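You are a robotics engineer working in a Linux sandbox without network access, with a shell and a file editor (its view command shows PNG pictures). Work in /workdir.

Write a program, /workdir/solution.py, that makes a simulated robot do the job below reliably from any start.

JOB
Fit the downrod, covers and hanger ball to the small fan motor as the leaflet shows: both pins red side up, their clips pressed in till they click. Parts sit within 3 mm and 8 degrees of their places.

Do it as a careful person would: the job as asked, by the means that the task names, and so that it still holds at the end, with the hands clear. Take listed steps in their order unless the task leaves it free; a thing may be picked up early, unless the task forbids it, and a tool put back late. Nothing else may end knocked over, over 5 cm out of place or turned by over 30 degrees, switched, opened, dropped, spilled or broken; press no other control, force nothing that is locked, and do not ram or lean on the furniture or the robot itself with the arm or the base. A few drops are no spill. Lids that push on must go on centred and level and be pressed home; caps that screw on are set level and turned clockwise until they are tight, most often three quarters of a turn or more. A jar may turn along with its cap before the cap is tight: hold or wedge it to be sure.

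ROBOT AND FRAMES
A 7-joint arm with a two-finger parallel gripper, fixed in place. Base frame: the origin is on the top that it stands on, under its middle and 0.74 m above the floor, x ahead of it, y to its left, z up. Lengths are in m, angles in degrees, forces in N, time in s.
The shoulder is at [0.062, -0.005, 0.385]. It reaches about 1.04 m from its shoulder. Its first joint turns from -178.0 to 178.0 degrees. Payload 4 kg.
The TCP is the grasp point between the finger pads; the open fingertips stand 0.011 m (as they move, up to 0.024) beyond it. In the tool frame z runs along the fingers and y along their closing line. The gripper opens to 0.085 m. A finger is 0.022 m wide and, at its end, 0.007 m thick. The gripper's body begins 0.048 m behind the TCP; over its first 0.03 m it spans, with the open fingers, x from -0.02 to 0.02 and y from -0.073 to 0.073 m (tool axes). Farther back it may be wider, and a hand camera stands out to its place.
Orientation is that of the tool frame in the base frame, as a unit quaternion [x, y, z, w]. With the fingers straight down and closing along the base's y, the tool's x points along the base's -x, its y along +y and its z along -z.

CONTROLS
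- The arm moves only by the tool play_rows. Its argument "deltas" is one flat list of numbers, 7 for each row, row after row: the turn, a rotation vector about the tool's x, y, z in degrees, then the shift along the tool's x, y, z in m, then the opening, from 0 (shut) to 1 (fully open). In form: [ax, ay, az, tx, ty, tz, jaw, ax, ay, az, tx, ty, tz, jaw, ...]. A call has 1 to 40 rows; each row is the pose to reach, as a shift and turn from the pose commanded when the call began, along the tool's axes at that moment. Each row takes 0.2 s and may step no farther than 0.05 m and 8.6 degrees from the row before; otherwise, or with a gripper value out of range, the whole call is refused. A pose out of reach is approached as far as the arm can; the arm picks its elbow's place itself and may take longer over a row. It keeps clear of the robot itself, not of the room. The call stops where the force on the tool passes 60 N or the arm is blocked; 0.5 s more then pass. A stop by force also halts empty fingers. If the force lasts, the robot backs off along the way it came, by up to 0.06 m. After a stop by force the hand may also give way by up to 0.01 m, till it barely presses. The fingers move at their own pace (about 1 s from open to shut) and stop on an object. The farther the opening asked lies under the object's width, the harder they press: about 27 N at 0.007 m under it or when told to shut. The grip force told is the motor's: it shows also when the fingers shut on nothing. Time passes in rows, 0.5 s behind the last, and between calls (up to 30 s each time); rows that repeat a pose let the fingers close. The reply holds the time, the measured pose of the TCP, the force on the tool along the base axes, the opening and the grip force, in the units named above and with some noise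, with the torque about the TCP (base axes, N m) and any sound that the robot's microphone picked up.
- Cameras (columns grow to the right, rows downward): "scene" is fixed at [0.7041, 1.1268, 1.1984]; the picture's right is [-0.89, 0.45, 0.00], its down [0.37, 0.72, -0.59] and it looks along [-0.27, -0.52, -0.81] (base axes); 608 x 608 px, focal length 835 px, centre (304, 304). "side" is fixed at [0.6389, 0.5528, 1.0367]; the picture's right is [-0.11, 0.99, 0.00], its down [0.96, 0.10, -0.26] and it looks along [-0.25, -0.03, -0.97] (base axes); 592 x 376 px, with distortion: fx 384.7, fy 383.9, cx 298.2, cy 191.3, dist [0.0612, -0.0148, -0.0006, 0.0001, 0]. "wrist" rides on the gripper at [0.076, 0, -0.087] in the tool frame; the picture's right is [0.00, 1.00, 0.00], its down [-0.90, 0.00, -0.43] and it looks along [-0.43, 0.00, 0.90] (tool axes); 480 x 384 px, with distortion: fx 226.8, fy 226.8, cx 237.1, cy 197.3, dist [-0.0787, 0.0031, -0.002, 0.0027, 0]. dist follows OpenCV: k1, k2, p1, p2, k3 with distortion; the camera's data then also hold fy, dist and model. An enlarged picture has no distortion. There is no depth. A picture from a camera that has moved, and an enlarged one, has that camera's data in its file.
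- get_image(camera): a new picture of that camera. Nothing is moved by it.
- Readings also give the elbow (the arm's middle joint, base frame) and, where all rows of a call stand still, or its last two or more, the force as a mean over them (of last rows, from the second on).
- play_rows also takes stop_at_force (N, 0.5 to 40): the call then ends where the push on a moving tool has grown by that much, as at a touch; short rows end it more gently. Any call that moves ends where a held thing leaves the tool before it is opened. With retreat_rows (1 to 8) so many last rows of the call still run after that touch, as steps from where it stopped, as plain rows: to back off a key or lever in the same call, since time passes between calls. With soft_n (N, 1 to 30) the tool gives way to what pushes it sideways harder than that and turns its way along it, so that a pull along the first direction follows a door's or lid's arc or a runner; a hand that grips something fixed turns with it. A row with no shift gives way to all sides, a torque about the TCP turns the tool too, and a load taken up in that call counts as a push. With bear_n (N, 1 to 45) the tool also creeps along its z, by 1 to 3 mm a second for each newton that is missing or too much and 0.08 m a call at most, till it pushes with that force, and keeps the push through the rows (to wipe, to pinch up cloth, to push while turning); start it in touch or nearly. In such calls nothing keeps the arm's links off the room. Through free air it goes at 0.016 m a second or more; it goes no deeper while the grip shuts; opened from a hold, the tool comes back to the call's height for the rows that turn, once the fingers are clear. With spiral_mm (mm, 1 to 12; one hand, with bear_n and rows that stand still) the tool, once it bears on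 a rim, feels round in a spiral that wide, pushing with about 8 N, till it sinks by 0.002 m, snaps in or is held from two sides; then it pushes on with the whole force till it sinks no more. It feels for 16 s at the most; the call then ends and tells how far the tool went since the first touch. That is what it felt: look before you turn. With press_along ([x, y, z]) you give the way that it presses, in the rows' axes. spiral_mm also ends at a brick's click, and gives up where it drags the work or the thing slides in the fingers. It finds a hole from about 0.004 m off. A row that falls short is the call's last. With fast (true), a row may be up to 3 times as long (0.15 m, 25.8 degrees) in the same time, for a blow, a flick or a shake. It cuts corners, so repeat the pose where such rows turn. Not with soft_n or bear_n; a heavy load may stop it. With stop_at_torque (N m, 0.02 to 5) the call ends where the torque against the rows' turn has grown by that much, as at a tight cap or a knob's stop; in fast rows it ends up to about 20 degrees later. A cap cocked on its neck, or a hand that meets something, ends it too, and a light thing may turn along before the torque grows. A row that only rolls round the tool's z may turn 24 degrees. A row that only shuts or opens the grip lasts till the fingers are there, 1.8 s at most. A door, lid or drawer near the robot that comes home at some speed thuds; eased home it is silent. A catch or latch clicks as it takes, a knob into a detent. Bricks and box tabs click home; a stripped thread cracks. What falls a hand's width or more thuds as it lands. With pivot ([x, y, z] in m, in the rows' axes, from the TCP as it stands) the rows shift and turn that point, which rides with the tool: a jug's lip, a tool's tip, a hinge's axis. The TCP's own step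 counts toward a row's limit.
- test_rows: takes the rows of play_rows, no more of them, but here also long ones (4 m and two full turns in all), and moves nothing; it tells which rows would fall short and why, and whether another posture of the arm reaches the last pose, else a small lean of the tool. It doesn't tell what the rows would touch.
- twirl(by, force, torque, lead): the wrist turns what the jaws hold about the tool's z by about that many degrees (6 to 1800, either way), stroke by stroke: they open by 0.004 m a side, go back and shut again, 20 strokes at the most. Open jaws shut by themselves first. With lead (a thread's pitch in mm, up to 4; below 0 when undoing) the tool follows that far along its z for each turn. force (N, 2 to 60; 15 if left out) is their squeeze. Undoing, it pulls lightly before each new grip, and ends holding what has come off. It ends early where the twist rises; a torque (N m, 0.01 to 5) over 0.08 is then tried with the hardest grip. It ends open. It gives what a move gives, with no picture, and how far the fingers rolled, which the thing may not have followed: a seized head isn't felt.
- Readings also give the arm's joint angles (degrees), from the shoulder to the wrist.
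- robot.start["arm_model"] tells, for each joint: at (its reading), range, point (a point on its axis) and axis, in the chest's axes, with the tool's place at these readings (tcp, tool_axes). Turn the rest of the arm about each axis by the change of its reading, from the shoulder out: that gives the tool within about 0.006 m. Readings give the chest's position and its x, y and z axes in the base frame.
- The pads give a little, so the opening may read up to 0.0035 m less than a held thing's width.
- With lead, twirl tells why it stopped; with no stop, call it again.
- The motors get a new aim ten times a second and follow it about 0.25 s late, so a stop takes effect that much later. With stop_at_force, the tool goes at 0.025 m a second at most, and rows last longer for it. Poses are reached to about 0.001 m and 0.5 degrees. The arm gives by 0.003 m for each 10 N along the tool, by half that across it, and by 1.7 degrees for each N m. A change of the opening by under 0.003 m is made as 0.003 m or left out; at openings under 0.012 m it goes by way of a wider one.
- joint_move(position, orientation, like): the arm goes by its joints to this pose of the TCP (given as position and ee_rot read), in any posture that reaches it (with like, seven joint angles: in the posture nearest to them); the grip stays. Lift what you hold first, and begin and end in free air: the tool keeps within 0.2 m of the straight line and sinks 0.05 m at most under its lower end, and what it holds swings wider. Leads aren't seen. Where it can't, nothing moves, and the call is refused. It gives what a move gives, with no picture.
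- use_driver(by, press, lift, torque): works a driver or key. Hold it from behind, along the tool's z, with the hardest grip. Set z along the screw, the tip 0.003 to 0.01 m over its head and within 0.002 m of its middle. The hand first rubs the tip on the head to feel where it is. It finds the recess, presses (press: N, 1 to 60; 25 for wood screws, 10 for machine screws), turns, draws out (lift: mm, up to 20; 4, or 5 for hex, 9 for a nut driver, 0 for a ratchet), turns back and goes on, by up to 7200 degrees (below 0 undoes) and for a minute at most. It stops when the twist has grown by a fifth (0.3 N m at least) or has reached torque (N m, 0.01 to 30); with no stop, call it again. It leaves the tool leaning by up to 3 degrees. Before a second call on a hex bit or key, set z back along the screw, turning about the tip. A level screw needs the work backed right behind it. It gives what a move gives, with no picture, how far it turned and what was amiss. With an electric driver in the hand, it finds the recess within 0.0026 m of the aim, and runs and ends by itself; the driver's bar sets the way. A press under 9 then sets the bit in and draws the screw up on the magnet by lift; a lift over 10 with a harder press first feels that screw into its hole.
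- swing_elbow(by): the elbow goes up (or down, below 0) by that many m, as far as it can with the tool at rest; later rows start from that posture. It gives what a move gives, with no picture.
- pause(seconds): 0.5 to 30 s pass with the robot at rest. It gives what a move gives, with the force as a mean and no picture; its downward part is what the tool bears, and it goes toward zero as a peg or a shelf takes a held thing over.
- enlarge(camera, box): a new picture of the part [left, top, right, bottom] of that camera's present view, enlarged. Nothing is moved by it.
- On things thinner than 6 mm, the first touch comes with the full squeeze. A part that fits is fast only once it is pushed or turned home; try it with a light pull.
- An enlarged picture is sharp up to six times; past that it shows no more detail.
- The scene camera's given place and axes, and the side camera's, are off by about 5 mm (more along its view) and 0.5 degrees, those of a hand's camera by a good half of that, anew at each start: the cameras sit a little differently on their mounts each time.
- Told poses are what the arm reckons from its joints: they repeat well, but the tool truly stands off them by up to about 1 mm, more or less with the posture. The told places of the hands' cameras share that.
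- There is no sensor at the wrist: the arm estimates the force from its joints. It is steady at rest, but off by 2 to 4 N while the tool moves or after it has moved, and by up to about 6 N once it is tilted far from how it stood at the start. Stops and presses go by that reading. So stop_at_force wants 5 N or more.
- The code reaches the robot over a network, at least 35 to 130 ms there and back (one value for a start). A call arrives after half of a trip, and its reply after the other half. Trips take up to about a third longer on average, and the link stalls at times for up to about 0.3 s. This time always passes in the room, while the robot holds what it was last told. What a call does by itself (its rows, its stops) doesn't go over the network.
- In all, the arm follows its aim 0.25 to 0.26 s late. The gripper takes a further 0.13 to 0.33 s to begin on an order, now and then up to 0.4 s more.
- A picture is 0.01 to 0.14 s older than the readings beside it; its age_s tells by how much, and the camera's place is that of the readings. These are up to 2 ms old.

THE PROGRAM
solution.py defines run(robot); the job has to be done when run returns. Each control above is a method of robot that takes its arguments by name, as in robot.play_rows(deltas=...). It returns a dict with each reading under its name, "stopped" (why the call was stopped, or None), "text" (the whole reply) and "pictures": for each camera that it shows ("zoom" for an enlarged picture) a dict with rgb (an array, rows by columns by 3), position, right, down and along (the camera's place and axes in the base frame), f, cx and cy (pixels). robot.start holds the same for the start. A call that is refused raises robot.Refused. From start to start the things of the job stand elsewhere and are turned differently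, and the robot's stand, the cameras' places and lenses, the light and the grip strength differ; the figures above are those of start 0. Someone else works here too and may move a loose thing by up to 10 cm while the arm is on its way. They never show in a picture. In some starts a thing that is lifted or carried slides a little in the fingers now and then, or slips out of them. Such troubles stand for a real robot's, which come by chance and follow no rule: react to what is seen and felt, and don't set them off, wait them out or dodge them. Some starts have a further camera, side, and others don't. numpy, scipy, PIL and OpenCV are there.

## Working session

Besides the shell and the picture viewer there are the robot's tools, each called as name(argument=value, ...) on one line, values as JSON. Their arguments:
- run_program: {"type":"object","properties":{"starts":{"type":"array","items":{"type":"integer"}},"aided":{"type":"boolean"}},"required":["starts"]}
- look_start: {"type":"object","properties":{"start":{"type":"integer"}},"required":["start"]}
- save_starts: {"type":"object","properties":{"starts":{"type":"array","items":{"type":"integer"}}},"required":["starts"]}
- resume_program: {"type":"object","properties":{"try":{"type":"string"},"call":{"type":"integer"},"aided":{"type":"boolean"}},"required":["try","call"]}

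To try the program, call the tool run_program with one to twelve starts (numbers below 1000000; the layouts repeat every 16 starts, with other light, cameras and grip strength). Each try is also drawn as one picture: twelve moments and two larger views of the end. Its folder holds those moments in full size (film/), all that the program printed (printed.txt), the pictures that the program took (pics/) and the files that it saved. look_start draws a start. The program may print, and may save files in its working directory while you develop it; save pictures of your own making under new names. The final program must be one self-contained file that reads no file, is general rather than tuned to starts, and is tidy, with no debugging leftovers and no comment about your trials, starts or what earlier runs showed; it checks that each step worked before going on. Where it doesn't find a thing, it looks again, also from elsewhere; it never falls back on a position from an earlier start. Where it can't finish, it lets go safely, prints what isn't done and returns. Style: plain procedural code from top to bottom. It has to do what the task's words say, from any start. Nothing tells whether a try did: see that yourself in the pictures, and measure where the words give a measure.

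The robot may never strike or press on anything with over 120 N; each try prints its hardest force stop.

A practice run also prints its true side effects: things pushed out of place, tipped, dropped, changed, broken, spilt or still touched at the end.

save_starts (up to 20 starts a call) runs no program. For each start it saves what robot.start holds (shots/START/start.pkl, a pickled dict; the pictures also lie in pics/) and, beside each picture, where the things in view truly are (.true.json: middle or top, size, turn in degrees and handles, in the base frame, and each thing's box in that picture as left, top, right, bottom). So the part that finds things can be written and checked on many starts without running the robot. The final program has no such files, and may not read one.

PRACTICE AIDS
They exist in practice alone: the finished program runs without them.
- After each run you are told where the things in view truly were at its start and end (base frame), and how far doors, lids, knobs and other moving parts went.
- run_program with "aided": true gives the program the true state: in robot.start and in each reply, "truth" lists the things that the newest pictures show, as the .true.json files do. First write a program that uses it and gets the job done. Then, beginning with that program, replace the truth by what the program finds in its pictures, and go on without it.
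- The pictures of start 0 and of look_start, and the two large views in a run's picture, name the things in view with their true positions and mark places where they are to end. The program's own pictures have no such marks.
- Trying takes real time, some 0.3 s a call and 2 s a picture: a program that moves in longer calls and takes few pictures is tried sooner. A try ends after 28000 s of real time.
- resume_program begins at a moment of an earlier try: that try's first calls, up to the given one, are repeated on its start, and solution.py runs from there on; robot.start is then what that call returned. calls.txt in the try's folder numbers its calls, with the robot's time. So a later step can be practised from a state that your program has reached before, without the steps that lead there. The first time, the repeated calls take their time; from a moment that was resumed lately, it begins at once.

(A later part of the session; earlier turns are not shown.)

```bash
cd /workdir && ls && cat build.sh && wc -l src/*.py
```

```text
__pycache__
build.sh
core.py
dev.py
e1.py
edit.py
lg.py
lib0.py
mont.py
ov.py
pics
resume.txt
runs
shots
sl.sh
solution.py
src
src_015
src_016
src_017
src_019
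src_025
src_026
src_v1
src_v2
start0
stress.json
sv.py
t
tab.py
v
#!/bin/bash
# build.sh [test.py]: concatenates src into solution.py (with dev tracing and a test's run() if given); always refreshes core.py
cd /workdir; cat src/*.py > core.py
if [ -n "$1" ]; then cat core.py t/trace.py $1 > solution.py; else cp core.py solution.py; fi
python3 -m py_compile solution.py
   105 src/a_head.py
   136 src/b_shapes.py
    88 src/b_shapes2.py
   283 src/c_vision.py
   395 src/d_arm.py
   262 src/e_plan.py
    93 src/f_kit.py
   245 src/g_find.py
   798 src/h_fit.py
  2405 total
```

```bash
cd /workdir && cat src/h_fit.py
```

```text
# ---------------------------------------------------------------- places on the motor

# In the leaflet's order: what each part goes on, and its seat in that part's frame.
SEATS = {"rod": ("motor", (0, 0, 91)), "lower pin": ("motor", (SLEEVE, 0, LOWER_HOLE)),
         "lower clip": ("lower pin", (-PIN_HOLE, 0, -9.8)), "cover": ("rod", (0, 0, -9)), "ring": ("cover", (0, 0, 62)),
         "canopy": ("cover", (0, 0, 72)), "ball": ("rod", (0, 0, 104)), "upper pin": ("ball", (SLEEVE, 0, BALL_HOLE)),
         "upper clip": ("upper pin", (-PIN_HOLE, 0, -9.8))}
# Parts that are lined up with the motor however their hosts have turned, and the point of the host that they go by.
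SQUARE_WITH_MOTOR = {"ball": (0, 0, 136), "upper pin": (0, 0, BALL_HOLE),
                     "lower clip": (-PIN_HOLE, 0, 0), "upper clip": (-PIN_HOLE, 0, 0)}
# How far from its seat a part is halted to be lined up, and from where on it has entered its way there.
HALTS = dict(rod=(62, 46, 40, 35), pin=(58, 51, 48.5, 46), clip=(24, 21, 18, 15.3), cover=(185, 168, 163, 112),
             ring=(120, 104, 36, 30), canopy=(110, 94, 24, 19), ball=(72, 60, 55, 51))
ENTRY = dict(rod=32, pin=42, clip=12, cover=160, ring=99, canopy=89, ball=48)
# The point of a part to look at while it is fitted, and how much round it.
FOCUS = dict(rod=((0, 0, 10), 110), pin=((-30, 0, 0), 90), clip=((0, 3, 12), 55), cover=((0, 0, 45), 150),
             ring=((0, 0, 0), 100), canopy=((0, 0, 20), 150), ball=((0, 0, 15), 100))
# How far a fitted part may have shifted since it was last seen.
PLAY = dict(rod=(0.2, 0.2, 0.2, 0.6, 0.6, 1), pin=(0.8, 0.3, 0.3, 2.5, 0.6, 0.6), clip=(1, 1, 1.5, 3, 3, 4),
            cover=(0.6, 0.6, 0.5, 0.6, 0.6, 1), ring=(0.6, 0.6, 1, 1, 1, 1), canopy=(0.8, 0.8, 1, 1, 1, 1),
            ball=(0.8, 0.8, 0.3, 0.5, 0.5, 0.7))
IN_THE_FINGERS = np.array([1.5, 0.4, 1.5, 1.5, 3, 1.5])


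def way_out(name):
    """The direction, in the part's frame, from which it is pushed to its seat."""
    return X if kind(name) == "pin" else Z


def seat_of(name, short=0.0):
    """Where a part is to end, or so far short of that."""
    host, place = SEATS[name]
    T = things[host]["T"]
    if name in SQUARE_WITH_MOTOR:
        point, motor = SQUARE_WITH_MOTOR[name], things["motor"]["T"]
        T = shift(carry(T, point) - carry(motor, point)) @ motor
    return T @ shift(place + short * way_out(name))


def off_seat(name):
    return inverse(seat_of(name)) @ pose_of(name)


def misfit(name):
    """How far a part is short of its seat, how far beside the way to it, and by how much it is turned."""
    D = off_seat(name)
    short = float(D[:3, 3] @ way_out(name))
    angle = angle_between(D[:3, 2], Z) if things[name]["shape"].get("plain") else apart(D, np.eye(4))[1]
    return short, float(np.linalg.norm(D[:3, 3] - short * way_out(name))), angle


def roll_of(name):
    """How far a pin or a clip is turned about the pin's axis."""
    return heading(off_seat(name)[1:3, 1])


def yaw_of(name):
    """How far a part is turned about the vertical."""
    return heading(off_seat(name)[:3, 0])


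def is_seated(name):
    short, beside, angle = misfit(name)
    return np.hypot(short, beside) < 2.5 and angle < (4 if name in ("rod", "ball") else 6)


def is_entered(name):
    """Whether the part is so far on its way that it can only be moved along it."""
    short, beside, _ = misfit(name)
    return -10 < short < ENTRY[kind(name)] and beside < 12


def lies_in_hole(name):
    """Whether this is a pin so far in that it can only slide and roll."""
    return kind(name) == "pin" and is_entered(name) and misfit(name)[0] < 30


def stands_in_pin(name):
    """Whether this is a clip that has been let go with its leg in the pin's hole."""
    thing, (short, beside, _) = things[name], misfit(name)
    upright = angle_between(off_seat(name)[:3, 2], Z) < 30 and abs(yaw_of(name)) < 45
    return kind(name) == "clip" and not thing["held"] and not thing.get("lost") and -4 < short < 9 and beside < 6 and upright


def stands_askew(name):
    """Whether a clip is out of line with its pin, and it is still worth trying to square it."""
    return stands_in_pin(name) and abs(yaw_of(name)) > 5 and things[name].get("squared", 0) < 4


def leans(name):
    """Whether a clip has rolled aside with its pin, and it is still worth trying to right them."""
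    most = 2.5 if "clicked" in things[name] else 12
    return stands_in_pin(name) and abs(roll_of(name)) > most and things[name].get("righted", 0) < 3


def is_done(name):
    thing = things[name]
    return not thing["held"] and not thing.get("lost") and ("clicked" in thing if kind(name) == "clip" else is_seated(name))


# ---------------------------------------------------------------- watching the part at hand

def hosts_of(name):
    """The fitted parts to measure along with this one, each allowed its play, and the motor if it is near."""
    host = SEATS[name][0]
    free = [n for n in (host, "ball" if name == "upper clip" else "rod") if n not in ("motor", name)]
    for n in free:
        doubt(things[n], PLAY[kind(n)])
    return list(dict.fromkeys(free)), ["motor"] if name in ("rod", "lower pin", "lower clip", "cover") else []


def doubt_grip(body, way, spread):
    return doubt(body, spread, inverse(body["T"]) @ shift(way["pinch"]))


def rolled_guesses(name):
    """Ways in which a pin may lie in its hole."""
    thing, short = things[name], misfit(name)[0]
    frame = inverse(tool_now()) if thing["held"] else np.eye(4)
    poses = [frame @ seat_of(name, s) @ turn(X, roll) for s in {0, 6, 3 * round(short / 3)} for roll in range(0, 360, 15)]
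    return [doubt(dict(T=T, shape=thing["shape"], held=thing["held"]), [3, 0.5, 0.5, 8, 1, 1]) for T in poses]


def slid_guesses(name):
    """Ways in which the held part may have slid down or swung between the pads, or been squared up by them."""
    thing = things[name]
    pinch, down, starts = thing["way"]["pinch"], unit(-tool_now()[2, :3] * [1, 0, 1]), [thing["T"]]
    if kind(name) == "pin":
        face = max((side * thing["T"][:3, k] for k in (1, 2) for side in (1, -1)), key=lambda normal: normal[1])
        starts = [turned_about(thing["T"], pinch, aligning(face, Y))] + starts * (angle_between(face, Y) > 4)
    poses = [shift(length * down) @ turned_about(T, pinch, turn(Y, angle))
             for T, angle, length in product(starts, range(-36, 37, 9), (0, 5, 10, 15))]
    return [doubt_grip(dict(T=T, shape=thing["shape"], held=True), thing["way"], 2 * IN_THE_FINGERS) for T in poses]


def finds_it_slid(name):
    """Looks whether the held part sits quite differently from what was thought, and if so takes note of that."""
    thing = things[name]
    views = both_cameras(middle_of(name), frame_size(thing["shape"]) + 30)
    before = best_fit(views, [thing], [thing], bystanders(), (0,))[0]
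    quality, _, body = likeliest(views, name, rolled_guesses(name) if lies_in_hole(name) else slid_guesses(name))
    if quality < max(SEEN, before + 0.04):
        return False
    thing.update(T=body["T"], anchor=body["T"], quality=0.0)
    return True


def sees_load(name, free=(), fixed=(), wider=0.0):
    """Measures how the held part sits in the fingers, together with the given things. Returns whether it is seen.

    The wrist camera alone tells little of a part's place between the pads: it only corrects what both cameras saw last."""
    thing, (point, size) = things[name], FOCUS[kind(name)]
    for again in (True, False):
        views = both_cameras(carry(pose_of(name), point), size + wider)
        wrist, scene = (share_in_sight(view, name) for view in views)
        if wrist + scene < 0.2:
            return True
        slack = 1.0 if scene > 0.2 else 0.1 if kind(name) == "clip" else 0.4
        thing["T"] = thing["T" if scene > 0.2 else "anchor"]
        doubt_grip(thing, thing["way"], IN_THE_FINGERS * [slack, 1, slack, 1, slack, 1])
        quality = observe(views, [name, *free], fixed)
        if quality > max(0.7, thing["quality"] - 0.07) or not (again and finds_it_slid(name)):
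            break
    thing.update(quality=quality, anchor=thing["T" if scene > 0.2 else "anchor"])
    return quality > SEEN


def look_at_load(name, wider=0.0):
    """Measures the held part against what it is to go on."""
    if not sees_load(name, *hosts_of(name), wider):
        raise Trouble(f"the {name} is not seen in the fingers")


def has_slid(name):
    """Whether the part sits in the fingers too differently from the grip that was planned."""
    way = things[name]["way"]
    distance, angle = apart(*(T @ shift(way["pinch"]) for T in (way["T"], inverse(things[name]["T"]))))
    return distance > 3 or angle > 6


def follow_motor():
    """Measures whether the motor has slid on the board, by the lowest part that shows, and moves all on it along."""
    stack = ["motor"] + [n for n in SEATS if is_entered(n) and not things[n]["held"] and not things[n].get("lost")]
    lead, height = ("ball", 220) if "ball" in stack else ("rod", 215) if "cover" in stack else ("motor", 105)
    before = doubt_resting(things[lead], [2, 2, 0.02, 0.01, 0.01, 0.7 if lead == "motor" else 0.05])["T"]
    observe(both_cameras(carry(things["motor"]["T"], height * Z), 90), [lead])
    slid = things[lead]["T"] @ inverse(before)
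    for name in stack:
        things[name]["T"] = slid @ (before if name == lead else things[name]["T"])


def sees_in_place(name):
    """Measures a part that rests on the motor against what it rests on. Returns whether it is seen.

    A pin may have rolled. A clip may have turned, and its straight leg alone would pass for a clip seen edge-on."""
    thing, spread = things[name], 3 * np.array(PLAY[kind(name)])
    views = both_cameras(middle_of(name), frame_size(thing["shape"]) + 25)
    if kind(name) == "clip" or lies_in_hole(name):
        before = best_fit(views, [doubt(thing, spread)], [thing], bystanders(), (0,))[0]
        if kind(name) == "clip" or before < 0.75:
            turned = [doubt(dict(thing, T=thing["T"] @ turn(Z, yaw)), spread) for yaw in range(-45, 46, 15)]
            quality, _, body = likeliest(views, name, turned if kind(name) == "clip" else rolled_guesses(name))
            if quality > before + 0.06:
                thing["T"] = body["T"]
    free, fixed = hosts_of(name)
    doubt(thing, spread)
    thing["quality"] = observe(views, [name, *free], fixed)
    return thing["quality"] > SEEN


def look_at_resting(name):
    thing = things[name]
    if is_entered(name):
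        sees_in_place(name)
    else:
        tilt = 4 if kind(name) == "pin" else 2
        doubt_resting(thing, [1, 1, 0.7, 2, 2, 2] if kind(name) == "clip" else [2, 2, 1, tilt, tilt, 3])
        thing["quality"] = observe(both_cameras(middle_of(name), frame_size(thing["shape"])), [name])
    if thing["quality"] < SEEN:
        thing["lost"] = True
        raise Trouble(f"the {name} is not seen where it was")


def inspect_pin(name):
    """Looks down on a pin in its hole for how far it is in and where its red face points."""
    look_from(carry(things[name]["T"], 5.5 * X), heading(seat_of(name)[:3, 0]), 0, 200)
    follow_motor()
    quality, _, body = likeliest(both_cameras(middle_of(name), 110), name, rolled_guesses(name))
    things[name].update(T=body["T"], lost=quality < SEEN)


def inspect_clip(name):
    """Looks at a clip in its pin face-on. Once it has clicked, its tilt is the best measure of the pin's roll."""
    thing, pin = things[name], SEATS[name][0]
    look_from(middle_of(name), heading(-seat_of(name)[:3, 0]), 25, 190)
    look_at_fitted(name)
    if "clicked" in thing and not thing["lost"]:
        things[pin]["T"] = things[pin]["T"] @ turn(X, roll_of(name) - roll_of(pin))


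def look_at_fitted(name):
    """Measures a part that has been let go on the motor, if need be from other sides; if it is not there, it is lost."""
    thing, short = things[name], misfit(name)[0]
    sunk = shift(-short * seat_of(name)[:3, 2]) @ thing["T"]
    guesses = [thing["T"]] if kind(name) in ("pin", "clip") or short < 1 else [sunk, thing["T"]]
    for azimuth in (None, 0, 90, -90):
        if azimuth is not None:
            look_from(middle_of(name), outward(middle_of(name)) + azimuth, -5, 260)
        for thing["T"] in guesses:
            thing["lost"] = not sees_in_place(name)
            if not thing["lost"]:
                return
    if lies_in_hole(name):
        inspect_pin(name)


# ---------------------------------------------------------------- taking and laying down

def steer(name, pose, **how):
    """Moves the held part from where it is seen to be to the pose."""
    return glide(pose @ inverse(pose_of(name)) @ rig["aim"], **how)


def withdraw(distance=50.0):
    """Takes the open hand away by the clearest of a few straight ways."""
    back, closing = -rig["aim"][:3, 2], rig["aim"][:3, 1]

    def room(way):
        poses = [shift(way * h) @ tool_now() for h in (3, 7, 12, 20, 30, distance)]
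        return sum(min(hand_room(T, rig["width"], ["table"]), 4) for T in poses) - 100 * (not in_reach(poses[-1], 3))

    inward = unit((rig["arm"]["points"][0] - rig["aim"][:3, 3]) * [1, 1, 0])
    ways = [Z, back, unit(back + Z), unit(back + 0.5 * inward), unit(Z + 0.5 * inward), unit(back - 0.5 * back[2] * Z)]
    way = max(ways, key=room)
    glide(shift(10 * unit(way - closing * (way @ closing))) @ rig["aim"], shift(way * distance) @ rig["aim"], pace=8)


def ready_jaws(opening):
    """Orders an opening for the empty hand, once nothing stands between the fingers or close beside them."""
    for _ in range(5):
        if min(hand_room(tool_now(), width, ["table"]) for width in np.linspace(rig["width"], opening, 8)) > 5:
            break
        withdraw(35)
    set_jaws(opening)


def let_go(name):
    """Opens the fingers and takes the hand away.

    For a clip they open no wider than the rod beside it allows, and leave it straight away from the pin, not to roll that."""
    thing = things[name]
    thing.update(T=pose_of(name), held=False)
    for opening in (5.5, 6.5, 8) if kind(name) == "clip" else (thing["way"]["opening"],):
        if rig["width"] < thing["gripped"] + 2:
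            set_jaws(opening)
    if kind(name) == "clip":
        glide(shift(thing["T"][:3, :3] @ [0, 4, 17]) @ rig["aim"], pace=3, stop_at_force=10)
    withdraw()


def as_gripped(name):
    """The pose in which a part is to be taken. A clip that leans in its block is set square, or it would jam there."""
    T = things[name]["T"]
    if kind(name) != "clip" or T[2, 2] < 0.95 or is_entered(name):
        return T
    across = kit()[:3, 0] * np.sign(kit()[:3, 0] @ T[:3, 0])
    return turned_about(T, carry(T, [0, 2.4, 5]), aligning(T[:3, 0], across))


def pick(name, way):
    """Comes down on the part and takes it. Returns False if it turns out not to lie as the grip needs it."""
    thing = things[name]
    if kind(name) == "clip":
        look_from(middle_of(name), heading(-thing["T"][:3, 0]), 25, 190)
        look_at_resting(name)
    ready_jaws(way["opening"])
< truncated lines 317-425 >
...an_taking(name, goals_for(name, HALTS[kind(name)][0], last), relay):
                return plan
            if choice:
                exchange(name)
    if not things[name]["held"]:
        for _, way in cheapest(grips(kind(name)), lambda way: cost_of_taking(name, way, things[name]["T"]), 12):
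            return way, None, None
    return None


def follow_plan(name, way, goal, place):
    """Takes the part as planned, and lays it down again if that is the plan. Returns whether it is held ready to be fitted."""
    entered = is_entered(name)
    if goal:
        way = aimed(name, way, goal)
    if held():
        things[name].update(way=way, anchor=things[name]["T"])
    elif not pick(name, way):
        return False
    elif not entered:
        lift(name)
    if has_slid(name):
        return False
    if place is not None:
        lay_down(name, place)
    elif goal is None:
        put_aside(name)
    return goal is not None


def fetch(name):
    """Gets the part into a grip in which it can be fitted. Where there is none, it looks at the part anew, once."""
    looked_anew = False
    for _ in range(12):
        lost = [n for n, thing in things.items() if thing.get("lost")]
        if lost and not held():
            search(lost, [middle_of(n) for n in lost])
        plan = choose_plan(name)
        if plan is None and held():
            free_hand()
        elif plan is None and (looked_anew or is_entered(name)):
            break
        elif plan is None:
            things[name]["lost"] = looked_anew = True
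        elif follow_plan(name, *plan):
            return
    raise Impasse(f"there is no way to take the {name}")


# ---------------------------------------------------------------- fitting parts

def push(name, short, force, pace=1.5):
    """Pushes the held part on till it is so far short of its seat. Returns whether it met that force first."""
    way = seat_of(name)[:3, :3] @ way_out(name)
    return glide(shift(way * (short - misfit(name)[0])) @ rig["aim"], pace=pace, stop_at_force=force)


def shows_clip(name, stations):
    """Whether the scene camera sees the clip at the first of these stations, and the hand can go through them all."""
    tools = [seat_of(name) @ shift(station) @ inverse(things[name]["T"]) for station in stations]
    points = hand_points(rig["width"])
    if not can_stand(tools[0], 4) or any(clearance(carry(T, points)) < 3 for T in steps_through(tools, 8)):
        return False
    view = dict(make_view(rig["cameras"]["scene"], "scene"), tool=tools[0], links=links(postures(tools[0], rig["joints"])[0], 14))
    return share_in_sight(view, name) > 0.45


def stations_of(name):
    """Where the part is halted on its way in, from its seat.

    A clip is first held where both cameras see it, the ball where it doesn't hide the rod from the wrist camera."""
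    halts, tool = [short * way_out(name) for short in HALTS[kind(name)]], inverse(things[name]["T"])
    if name == "ball":
        beside = halts[0] - 45 * unit(tool[:3, 0] * [1, 1, 0])
        return [beside] * can_stand(seat_of(name) @ shift(beside) @ tool, 10) + halts
    if kind(name) != "clip":
        return halts
    beside = np.array([-30.0, 0, 44])
    farther = (0, 0, 40), (-40, 0, 0), (-30, -40, 40), (-40, 0, 60), (-80, -40, 40)
    ways = [[beside]] + [[beside + step, beside] for step in farther]
    return next((way for way in ways if shows_clip(name, way)), ways[0]) + halts


def bring_in(name):
    """Carries the held part to its way in and along that till it is about to enter. Returns False if it slides on the way."""
    stations = stations_of(name)
    travel(seat_of(name) @ shift(stations[0]) @ inverse(things[name]["T"]))
    follow_motor()
    for here, onward in zip(stations, stations[1:]):
        look_at_load(name, wider=2 * np.linalg.norm(np.cross(here, way_out(name))))
        if has_slid(name) and not is_entered(name):
            return False
        if steer(name, seat_of(name) @ shift(onward), pace=3, stop_at_force=8):
            break
    return True


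def roll_by(pin, degrees):
    """Turns the hand about the axis of the pin's hole."""
    head, axis, angles = pose_of(pin)[:3, 3], seat_of(pin)[:3, 0], np.linspace(0, degrees, 2 + int(abs(degrees) / 10))[1:]
    glide(*[turned_about(rig["aim"], head, turn(axis, angle)) for angle in angles], pace=1, stop_at_force=8)


def roll_upright(name):
    """Rolls the held pin in its hole till it stands as this grip is to leave it."""
    for _ in range(4):
        look_at_load(name)
        roll = roll_of(name) - things[name]["way"]["roll"]
        if abs(roll) < 1.5:
            return
        roll_by(name, -np.clip(0.95 * roll, -90, 90))


def slide_home(name):
    """Pushes the part to its seat; where it catches on an edge, eases it back and tries a little to the side.

    A pin goes in short strokes, since one that has caught pushes the motor along."""
    end, caught, tries, stood = things[name]["way"]["short"], np.inf, 0, things["motor"]["T"]
    length, beyond, slack, step = (8, 1.2, 2, 0.5) if kind(name) == "pin" else (200, 0.6, 3.5, 0.9)
    for _ in range(40):
        left = misfit(name)[0]
        target = max(end - beyond, caught - length / 2 if left > caught else left - length)
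        stopped = push(name, target, min(7 + tries / 2, 10))
        if kind(name) == "pin":
            follow_motor()
        look_at_load(name)
        left = misfit(name)[0]
        blocked = stopped or left > target + slack
        if left < end + slack + (3.5 if blocked else -0.8):
            return
        if blocked:
            push(name, left + (3 if stopped else 5), 15)
            if left < caught - 2:
                if kind(name) != "pin":
                    look_at_load(name)
                    steer(name, seat_of(name, misfit(name)[0]), pace=1, stop_at_force=12)
                line, tries = rig["aim"][:3, 3], 0
            if tries == len(sidesteps(name, step)) or apart(stood, things["motor"]["T"])[0] > 15:
                break
            axes = seat_of(name)[:3, :3]
            aside = ((line - rig["aim"][:3, 3]) @ axes + sidesteps(name, step)[tries]) * (1 - way_out(name))
            glide(shift(axes @ aside) @ rig["aim"], pace=1)
            caught, tries = left, tries + 1
    raise Trouble(f"the {name} does not slide home")


def find_hole(name):
    """Sinks the clip's straight leg into the pin's hole."""
    for aside in sidesteps(name, 0.6)[:6]:
        push(name, min(misfit(name)[0], 5), 6, pace=0.8)
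        look_at_load(name)
        short, beside, _ = misfit(name)
        if short < 8 and beside < 2.2:
            return
        if short < 11.5 or abs(roll_of(SEATS[name][0])) > 10:
            break
        push(name, HALTS["clip"][-2], 15)
        look_at_load(name)
        steer(name, seat_of(name, HALTS["clip"][-1]) @ shift(aside), pace=3, stop_at_force=8)
    raise Trouble(f"the {name} does not find the pin's hole")


def press_down(name, line, length, give):
    """Presses a clip in small steps, the tool going down through a point, till it is heard to snap. Returns whether it was.

    It ends where the clip has given so much without a snap. Under load the arm yields to the side, which would twist
    the clip; each step makes up for that."""
    down, bias, rig["heard"] = -seat_of(name)[:3, 2], rig["force"], ""
    for _ in range(40):
        off, force = line - rig["tool"][:3, 3], np.linalg.norm(rig["force"] - bias)
        if force > 4:
            length = min(length, give - off @ down)
        if "snap" in rig["heard"] or force > 35 or -off @ down > length:
            break
        glide(shift(off + (1.2 - off @ down) * down) @ rig["aim"], pace=0.7)
    return "snap" in rig["heard"]


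def to_hole(name, point):
    """The level step that would bring a point of the clip to where it belongs, once the pin is fully home."""
    seat = seat_of(name) @ shift(-max(0.0, misfit(SEATS[name][0])[0] - 0.6), 0, 0)
    return seat[:3, :2] @ (point - carry(inverse(seat) @ pose_of(name), point))[:2]


def best_reach(name, ways):
    """The best of these ways for the empty hand to come to a clip in its pin; a tight one only if there is no other."""
    goal = goals_for(name, 30)[0]
    for slack in (0, 1, 2, 3):
        for _, way in cheapest(ways, lambda way: way["cost"] + cost_of_fitting(name, dict(way, slack=slack), goal, {}), 8):
            return way
    raise Trouble(f"there is no way to reach the {name}")


def reach_for_clip(name, way, point, depth):
    """Brings the empty fingers down to a clip that stands in its pin, lined up on this point of it."""
    seat = seat_of(name)

    def over_clip(height):
        return shift(carry(pose_of(name), point) - carry(seat, point - height * Z)) @ seat @ way["T"]

    ready_jaws(way["opening"])
    travel(over_clip(35))
    for height, pace in (14 - depth, 2), (-depth, 0.7):
        sees_in_place(name)
        glide(over_clip(height) @ inverse(tool_now()) @ rig["aim"], pace=pace, stop_at_force=5)


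def press_from_above(name):
    """Presses a clip that stands in its pin home with the fingertips."""
    reach_for_clip(name, best_reach(name, fingertip_presses()), LOOP_TOP, -1)
    line = rig["tool"][:3, 3] + to_hole(name, LOOP_TOP)
    snapped = press_down(name, line, max(misfit(name)[0], 0) + 6, 2.5)
    glide(shift(0, 0, 12) @ rig["tool"], pace=3)
    withdraw(40)
    if not snapped:
        raise Trouble(f"the {name} did not click")
    things[name].update(T=seat_of(name), clicked=True)


def square_up(name):
    """Shuts the fingers on the loop of a clip that stands askew in its pin, and turns it into line."""
    thing, yaw = things[name], yaw_of(name)
    thing["squared"] = thing.get("squared", 0) + 1
    square = best_reach(name, loop_pinches())
    way = best_reach(name, [dict(square, T=turn(Z, a) @ square["T"], cost=20 * abs(a - yaw), yaw=a)
                            for a in np.linspace(yaw, 0, 6)])
    reach_for_clip(name, way, 24 * Z, 0)
    set_jaws(0)
    glide(turned_about(rig["aim"], carry(thing["T"], 24 * Z), turn(Z, -way["yaw"])), pace=1, dwell=3, stop_at_force=8)
    thing.update(T=inverse(tool_now()) @ seat_of(name, misfit(name)[0]), held=True, gripped=rig["width"])
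    let_go(name)


def right_pin(name):
    """Takes a clip's pin by its head and sets it right. A clip that stands in it goes along."""
    thing, pin, goes_along = things[name], SEATS[name][0], stands_in_pin(name)
    free_hand()
    before = things[pin]["T"]
    thing["righted"] = thing.get("righted", 0) + goes_along
    fetch(pin)
    fit_held(pin)
    if goes_along:
        thing["T"] = things[pin]["T"] @ inverse(before) @ thing["T"]


def click_home(name):
    """Presses the held clip into its pin and, if that has rolled the pin, rolls it back.

    A clip that slides up between the pads instead of clicking is left standing in the pin."""
    thing, pin = things[name], SEATS[name][0]
    find_hole(name)
    centring, down = to_hole(name, np.zeros(3)), -seat_of(name)[:3, 2]
    unloaded, line = shift(centring) @ rig["aim"], rig["tool"][:3, 3] + centring
    if press_down(name, line, misfit(name)[0] + 4, 1.6):
        thing["clicked"] = True
    glide(shift(down * ((rig["tool"][:3, 3] - line) @ down + 0.3)) @ unloaded, pace=1.5)
    off = line - rig["tool"][:3, 3]
    glide(shift(off - down * (off @ down)) @ rig["aim"], pace=0.7)
    for _ in range(3):
        if not sees_in_place(pin) or abs(roll_of(pin)) < 3.5:
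            break
        roll_by(pin, -np.clip(0.9 * roll_of(pin), -5, 5))
    thing["T"] = inverse(tool_now()) @ seat_of(name, 0 if "clicked" in thing else 1.2)


def fit_held(name):
    """Fits the part that is held, lets go and looks at it. Does nothing more if it slides on its way there."""
    if not is_entered(name):
        if not bring_in(name):
            return
    elif kind(name) == "pin":
        roll_upright(name)
    else:
        look_at_load(name)
        steer(name, seat_of(name, misfit(name)[0] + 0.5), pace=3, stop_at_force=8)
    if kind(name) == "clip":
        click_home(name)
    else:
        slide_home(name)
    let_go(name)
    if kind(name) != "clip":
        look_at_fitted(name)


def back_off(name):
    """Gets the hand away from the work. A part that would stay where it is on its way in is left there."""
    if not held():
        return withdraw()
    short, beside, _ = misfit(name)
    if is_entered(name) and dict(clip="clicked" in things[name], pin=short < 22).get(kind(name), True):
        let_go(name)
    elif beside < 12 and short < HALTS[kind(name)][0]:
        push(name, HALTS[kind(name)][0], 15)


def free_hand():
    """Lets go of what is held, if anything: where it is, or else on the board."""
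    if held():
        back_off(held())
    if held():
        put_aside(held())


def recover(name):
    """After trouble, backs off and looks at what may have been upset. A clip is kept in the fingers."""
    back_off(held() or name)
    if held() and kind(held()) != "clip":
        put_aside(held())
    elif not held() and is_entered(name):
        look_at_fitted(name)
    if kind(name) == "clip" and not stands_in_pin(name):
        inspect_pin(SEATS[name][0])


def work_on(name):
    """Does what the part, or for a clip its pin, needs next. Returns False if it needs nothing more."""
    if kind(name) == "clip" and (not is_done(SEATS[name][0]) or leans(name)):
        right_pin(name)
    elif stands_askew(name):
        square_up(name)
    elif is_done(name):
        return False
    elif stands_in_pin(name):
        press_from_above(name)
    else:
        fetch(name)
        fit_held(name)
    if stands_in_pin(name):
        inspect_clip(name)
    return True


def fit_part(name):
    """Works on the part till it is seen to be fitted; tries anew when something goes wrong."""
    troubled = False
    for _ in range(18):
        try:
            if troubled:
                recover(name)
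            troubled = False
            if not work_on(name):
                return
        except Impasse:
            raise
        except Trouble as trouble:
            print(f"Trying again: {trouble}.")
            troubled = True
    raise Impasse(f"the {name} could not be fitted")


def survey():
    """Finds the kit, measures the cameras on it and finds the parts."""
    find_kit()
    calibrate()
    over(230, -50)
    calibrate_scene_camera()
    for name in ("lower clip", "upper clip"):
        things[name] = estimate(holder_poses(name)[0], PLAY["clip"], SHAPES["clip"])
    search(["cover", "canopy", "rod", "ball", "ring", "lower pin", "upper pin"])


def run(robot):
    set_up(robot)
    left = list(SEATS)
    try:
        survey()
        while left:
            fit_part(left[0])
            left.pop(0)
    except (Trouble, robot.Refused) as trouble:
        print(f"Stopped: {trouble}. Not fitted: {', '.join(left)}.")
    with suppress(Trouble, robot.Refused):
        free_hand()
        glide(raised(rig["aim"], 60), stop_at_force=15)
```

```bash
cd /workdir && sed -n 310,430p src/h_fit.py
```

```text
def pick(name, way):
    """Comes down on the part and takes it. Returns False if it turns out not to lie as the grip needs it."""
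    thing = things[name]
    if kind(name) == "clip":
        look_from(middle_of(name), heading(-thing["T"][:3, 0]), 25, 190)
        look_at_resting(name)
    ready_jaws(way["opening"])
    travel(above(thing["T"] @ way["T"], 45))
    for height in (15, 0):
        look_at_resting(name)
        if np.isinf(cost_of_taking(name, way, as_gripped(name), -0.8)):
            return False
        onto = as_gripped(name) @ way["T"]
        if glide(above(onto, height) @ inverse(tool_now()) @ rig["aim"], pace=3 if height else 1.5, stop_at_force=8):
            raise Trouble(f"the hand met something on its way to the {name}")
    in_hand = shift((inverse(tool_now()) @ onto)[:3, 3] * [1, 0, 1]) @ inverse(way["T"])
    set_jaws(max(0.0, way["width"] - 8))
    if rig["width"] > way["width"] + 1:
        glide(rig["aim"], dwell=3)
    if not max(0.5, way["width"] - 4) < rig["width"] < way["width"] + 2.5:
        set_jaws(way["opening"])
        thing["lost"] = True
        raise Trouble(f"the fingers did not close on the {name}")
    thing.update(T=in_hand, anchor=in_hand, held=True, way=way, gripped=rig["width"])
    return True


def lift(name):
    """Lifts the part that was just taken; one that sticks is left where it is."""
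    start = rig["aim"]
    if glide(shift(0, 0, 14) @ start, pace=2.5, stop_at_force=9 if kind(name) == "clip" else 20):
        glide(start, pace=2, stop_at_force=9)
        let_go(name)
        raise Trouble(f"the {name} sticks")
    glide(shift(0, 0, 30) @ start, raised(start, 45), pace=5)
    if not sees_load(name):
        raise Trouble(f"the {name} is not seen in the fingers")


def sidesteps(name, step):
    """Small steps to the sides of a part's way in, first across the edges of the cross holes."""
    first = Z if kind(name) == "pin" else X
    return [step * k * side for k in (1, 2, 3) for side in (first, -first, Y, -Y)]


def lay_down(name, place):
    """Sets the held part down by feel, then looks how it has come to rest."""
    travel(shift(0, 0, 45) @ place @ inverse(things[name]["T"]))
    for height in (28, 14) if kind(name) in ("rod", "clip") else (6,):
        sees_load(name)
        steer(name, shift(0, 0, height) @ place, pace=4, stop_at_force=6)
    for aside in [0 * X] + sidesteps(name, 0.5):
        steer(name, shift(0, 0, -0.5) @ place @ shift(aside), pace=1.2, stop_at_force=6)
        if kind(name) != "clip" or pose_of(name)[2, 3] < place[2, 3] + 4:
            break
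        steer(name, shift(0, 0, 13) @ place @ shift(aside), pace=2)
    let_go(name)
    if kind(name) != "clip":
        look_from(middle_of(name), outward(middle_of(name)), -10, 260)
        if not recognise(name, things[name]["T"], fallen=True):
            things[name]["lost"] = True


def put_aside(name):
    """Lays the held part down on an open spot: upright if the grip allows that, else as it hangs."""
    part, way = kind(name), present_grip(name)
    for gap, rest in product((0, 12), (rests(part)[0], grounded(part, pose_of(name)))):
        for poses in places(name, rest) if clears_floor(part, shift(0, 0, gap) @ rest, way) else []:
            for _, place in cheapest(poses, lambda T: cost_of_taking(name, way, shift(0, 0, gap) @ T, -0.8), 18):
                return lay_down(name, shift(0, 0, gap) @ place)
    raise Impasse(f"there is no place to put the {name} down")


def goals_for(name, first, last=0.0):
    """The ways through which the part may go, from so far short of its seat to so far.

    A symmetric part may go in with a spin; a pin that lies rolled in its hole may be left with some of that roll."""
    options = [(0, 0, 0)]
    if things[name]["shape"].get("plain"):
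        options = [(0, spin, 0) for spin in range(0, 360, 15)]
    elif name in ("rod", "ball"):
        options = [(abs(wrapped(spin - yaw_of(name))), spin, 0) for spin in (0, 180)]
    elif kind(name) == "pin" and is_entered(name):
        options += [(5 * abs(roll), 0, roll) for roll in range(-150, 151, 15) if abs(roll) < abs(roll_of(name)) - 20]
    stops = [last, *[-2] * (kind(name) == "clip"), *np.linspace(last, first, int((first - last) / 45) + 2)[1:]]
    return [dict(cost=cost, spin=spin, roll=roll, short=last,
                 poses=[seat_of(name, short) @ turn(Z, spin) @ turn(X, roll) for short in stops]) for cost, spin, roll in options]


def aimed(name, way, goal):
    """The grip together with where it is to leave the part. A symmetric part's turn is counted from that goal."""
    thing, spin = things[name], turn(Z, goal["spin"])
    thing["T"] = thing["T"] @ inverse(spin)
    return dict(way, T=spin @ way["T"], short=goal["short"], roll=goal["roll"])


def exchange(name):
    """Names the other end of the rod its top, or gives the name of the first pin or clip to the second."""
    if name == "rod":
        things[name]["T"] = things[name]["T"] @ shift(0, 0, ROD_LENGTH) @ turn(Y, 180)
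    else:
        twin = name.replace("lower", "upper")
        things[name], things[twin] = things[twin], things[name]


def choose_plan(name):
    """A grip, then either the goal to push the part to or the place to lay it down for a better grip.

    As a last resort there is neither: the part is just to be taken out of its corner."""
    if is_entered(name):
        rolled = kind(name) == "pin" and abs(roll_of(name)) > 5
        return plan_taking(name, goals_for(name, max(misfit(name)[0], 0)), False, rolling_grips() if rolled else ())
    choice = not things[name]["held"] and name in ("rod", "lower pin", "lower clip")
    for last, relay in product((0, 14) if kind(name) == "pin" else (0,), (False, True)):
        for _ in range(1 + choice):
            if plan := plan_taking(name, goals_for(name, HALTS[kind(name)][0], last), relay):
                return plan
            if choice:
                exchange(name)
    if not things[name]["held"]:
        for _, way in cheapest(grips(kind(name)), lambda way: cost_of_taking(name, way, things[name]["T"]), 12):
```

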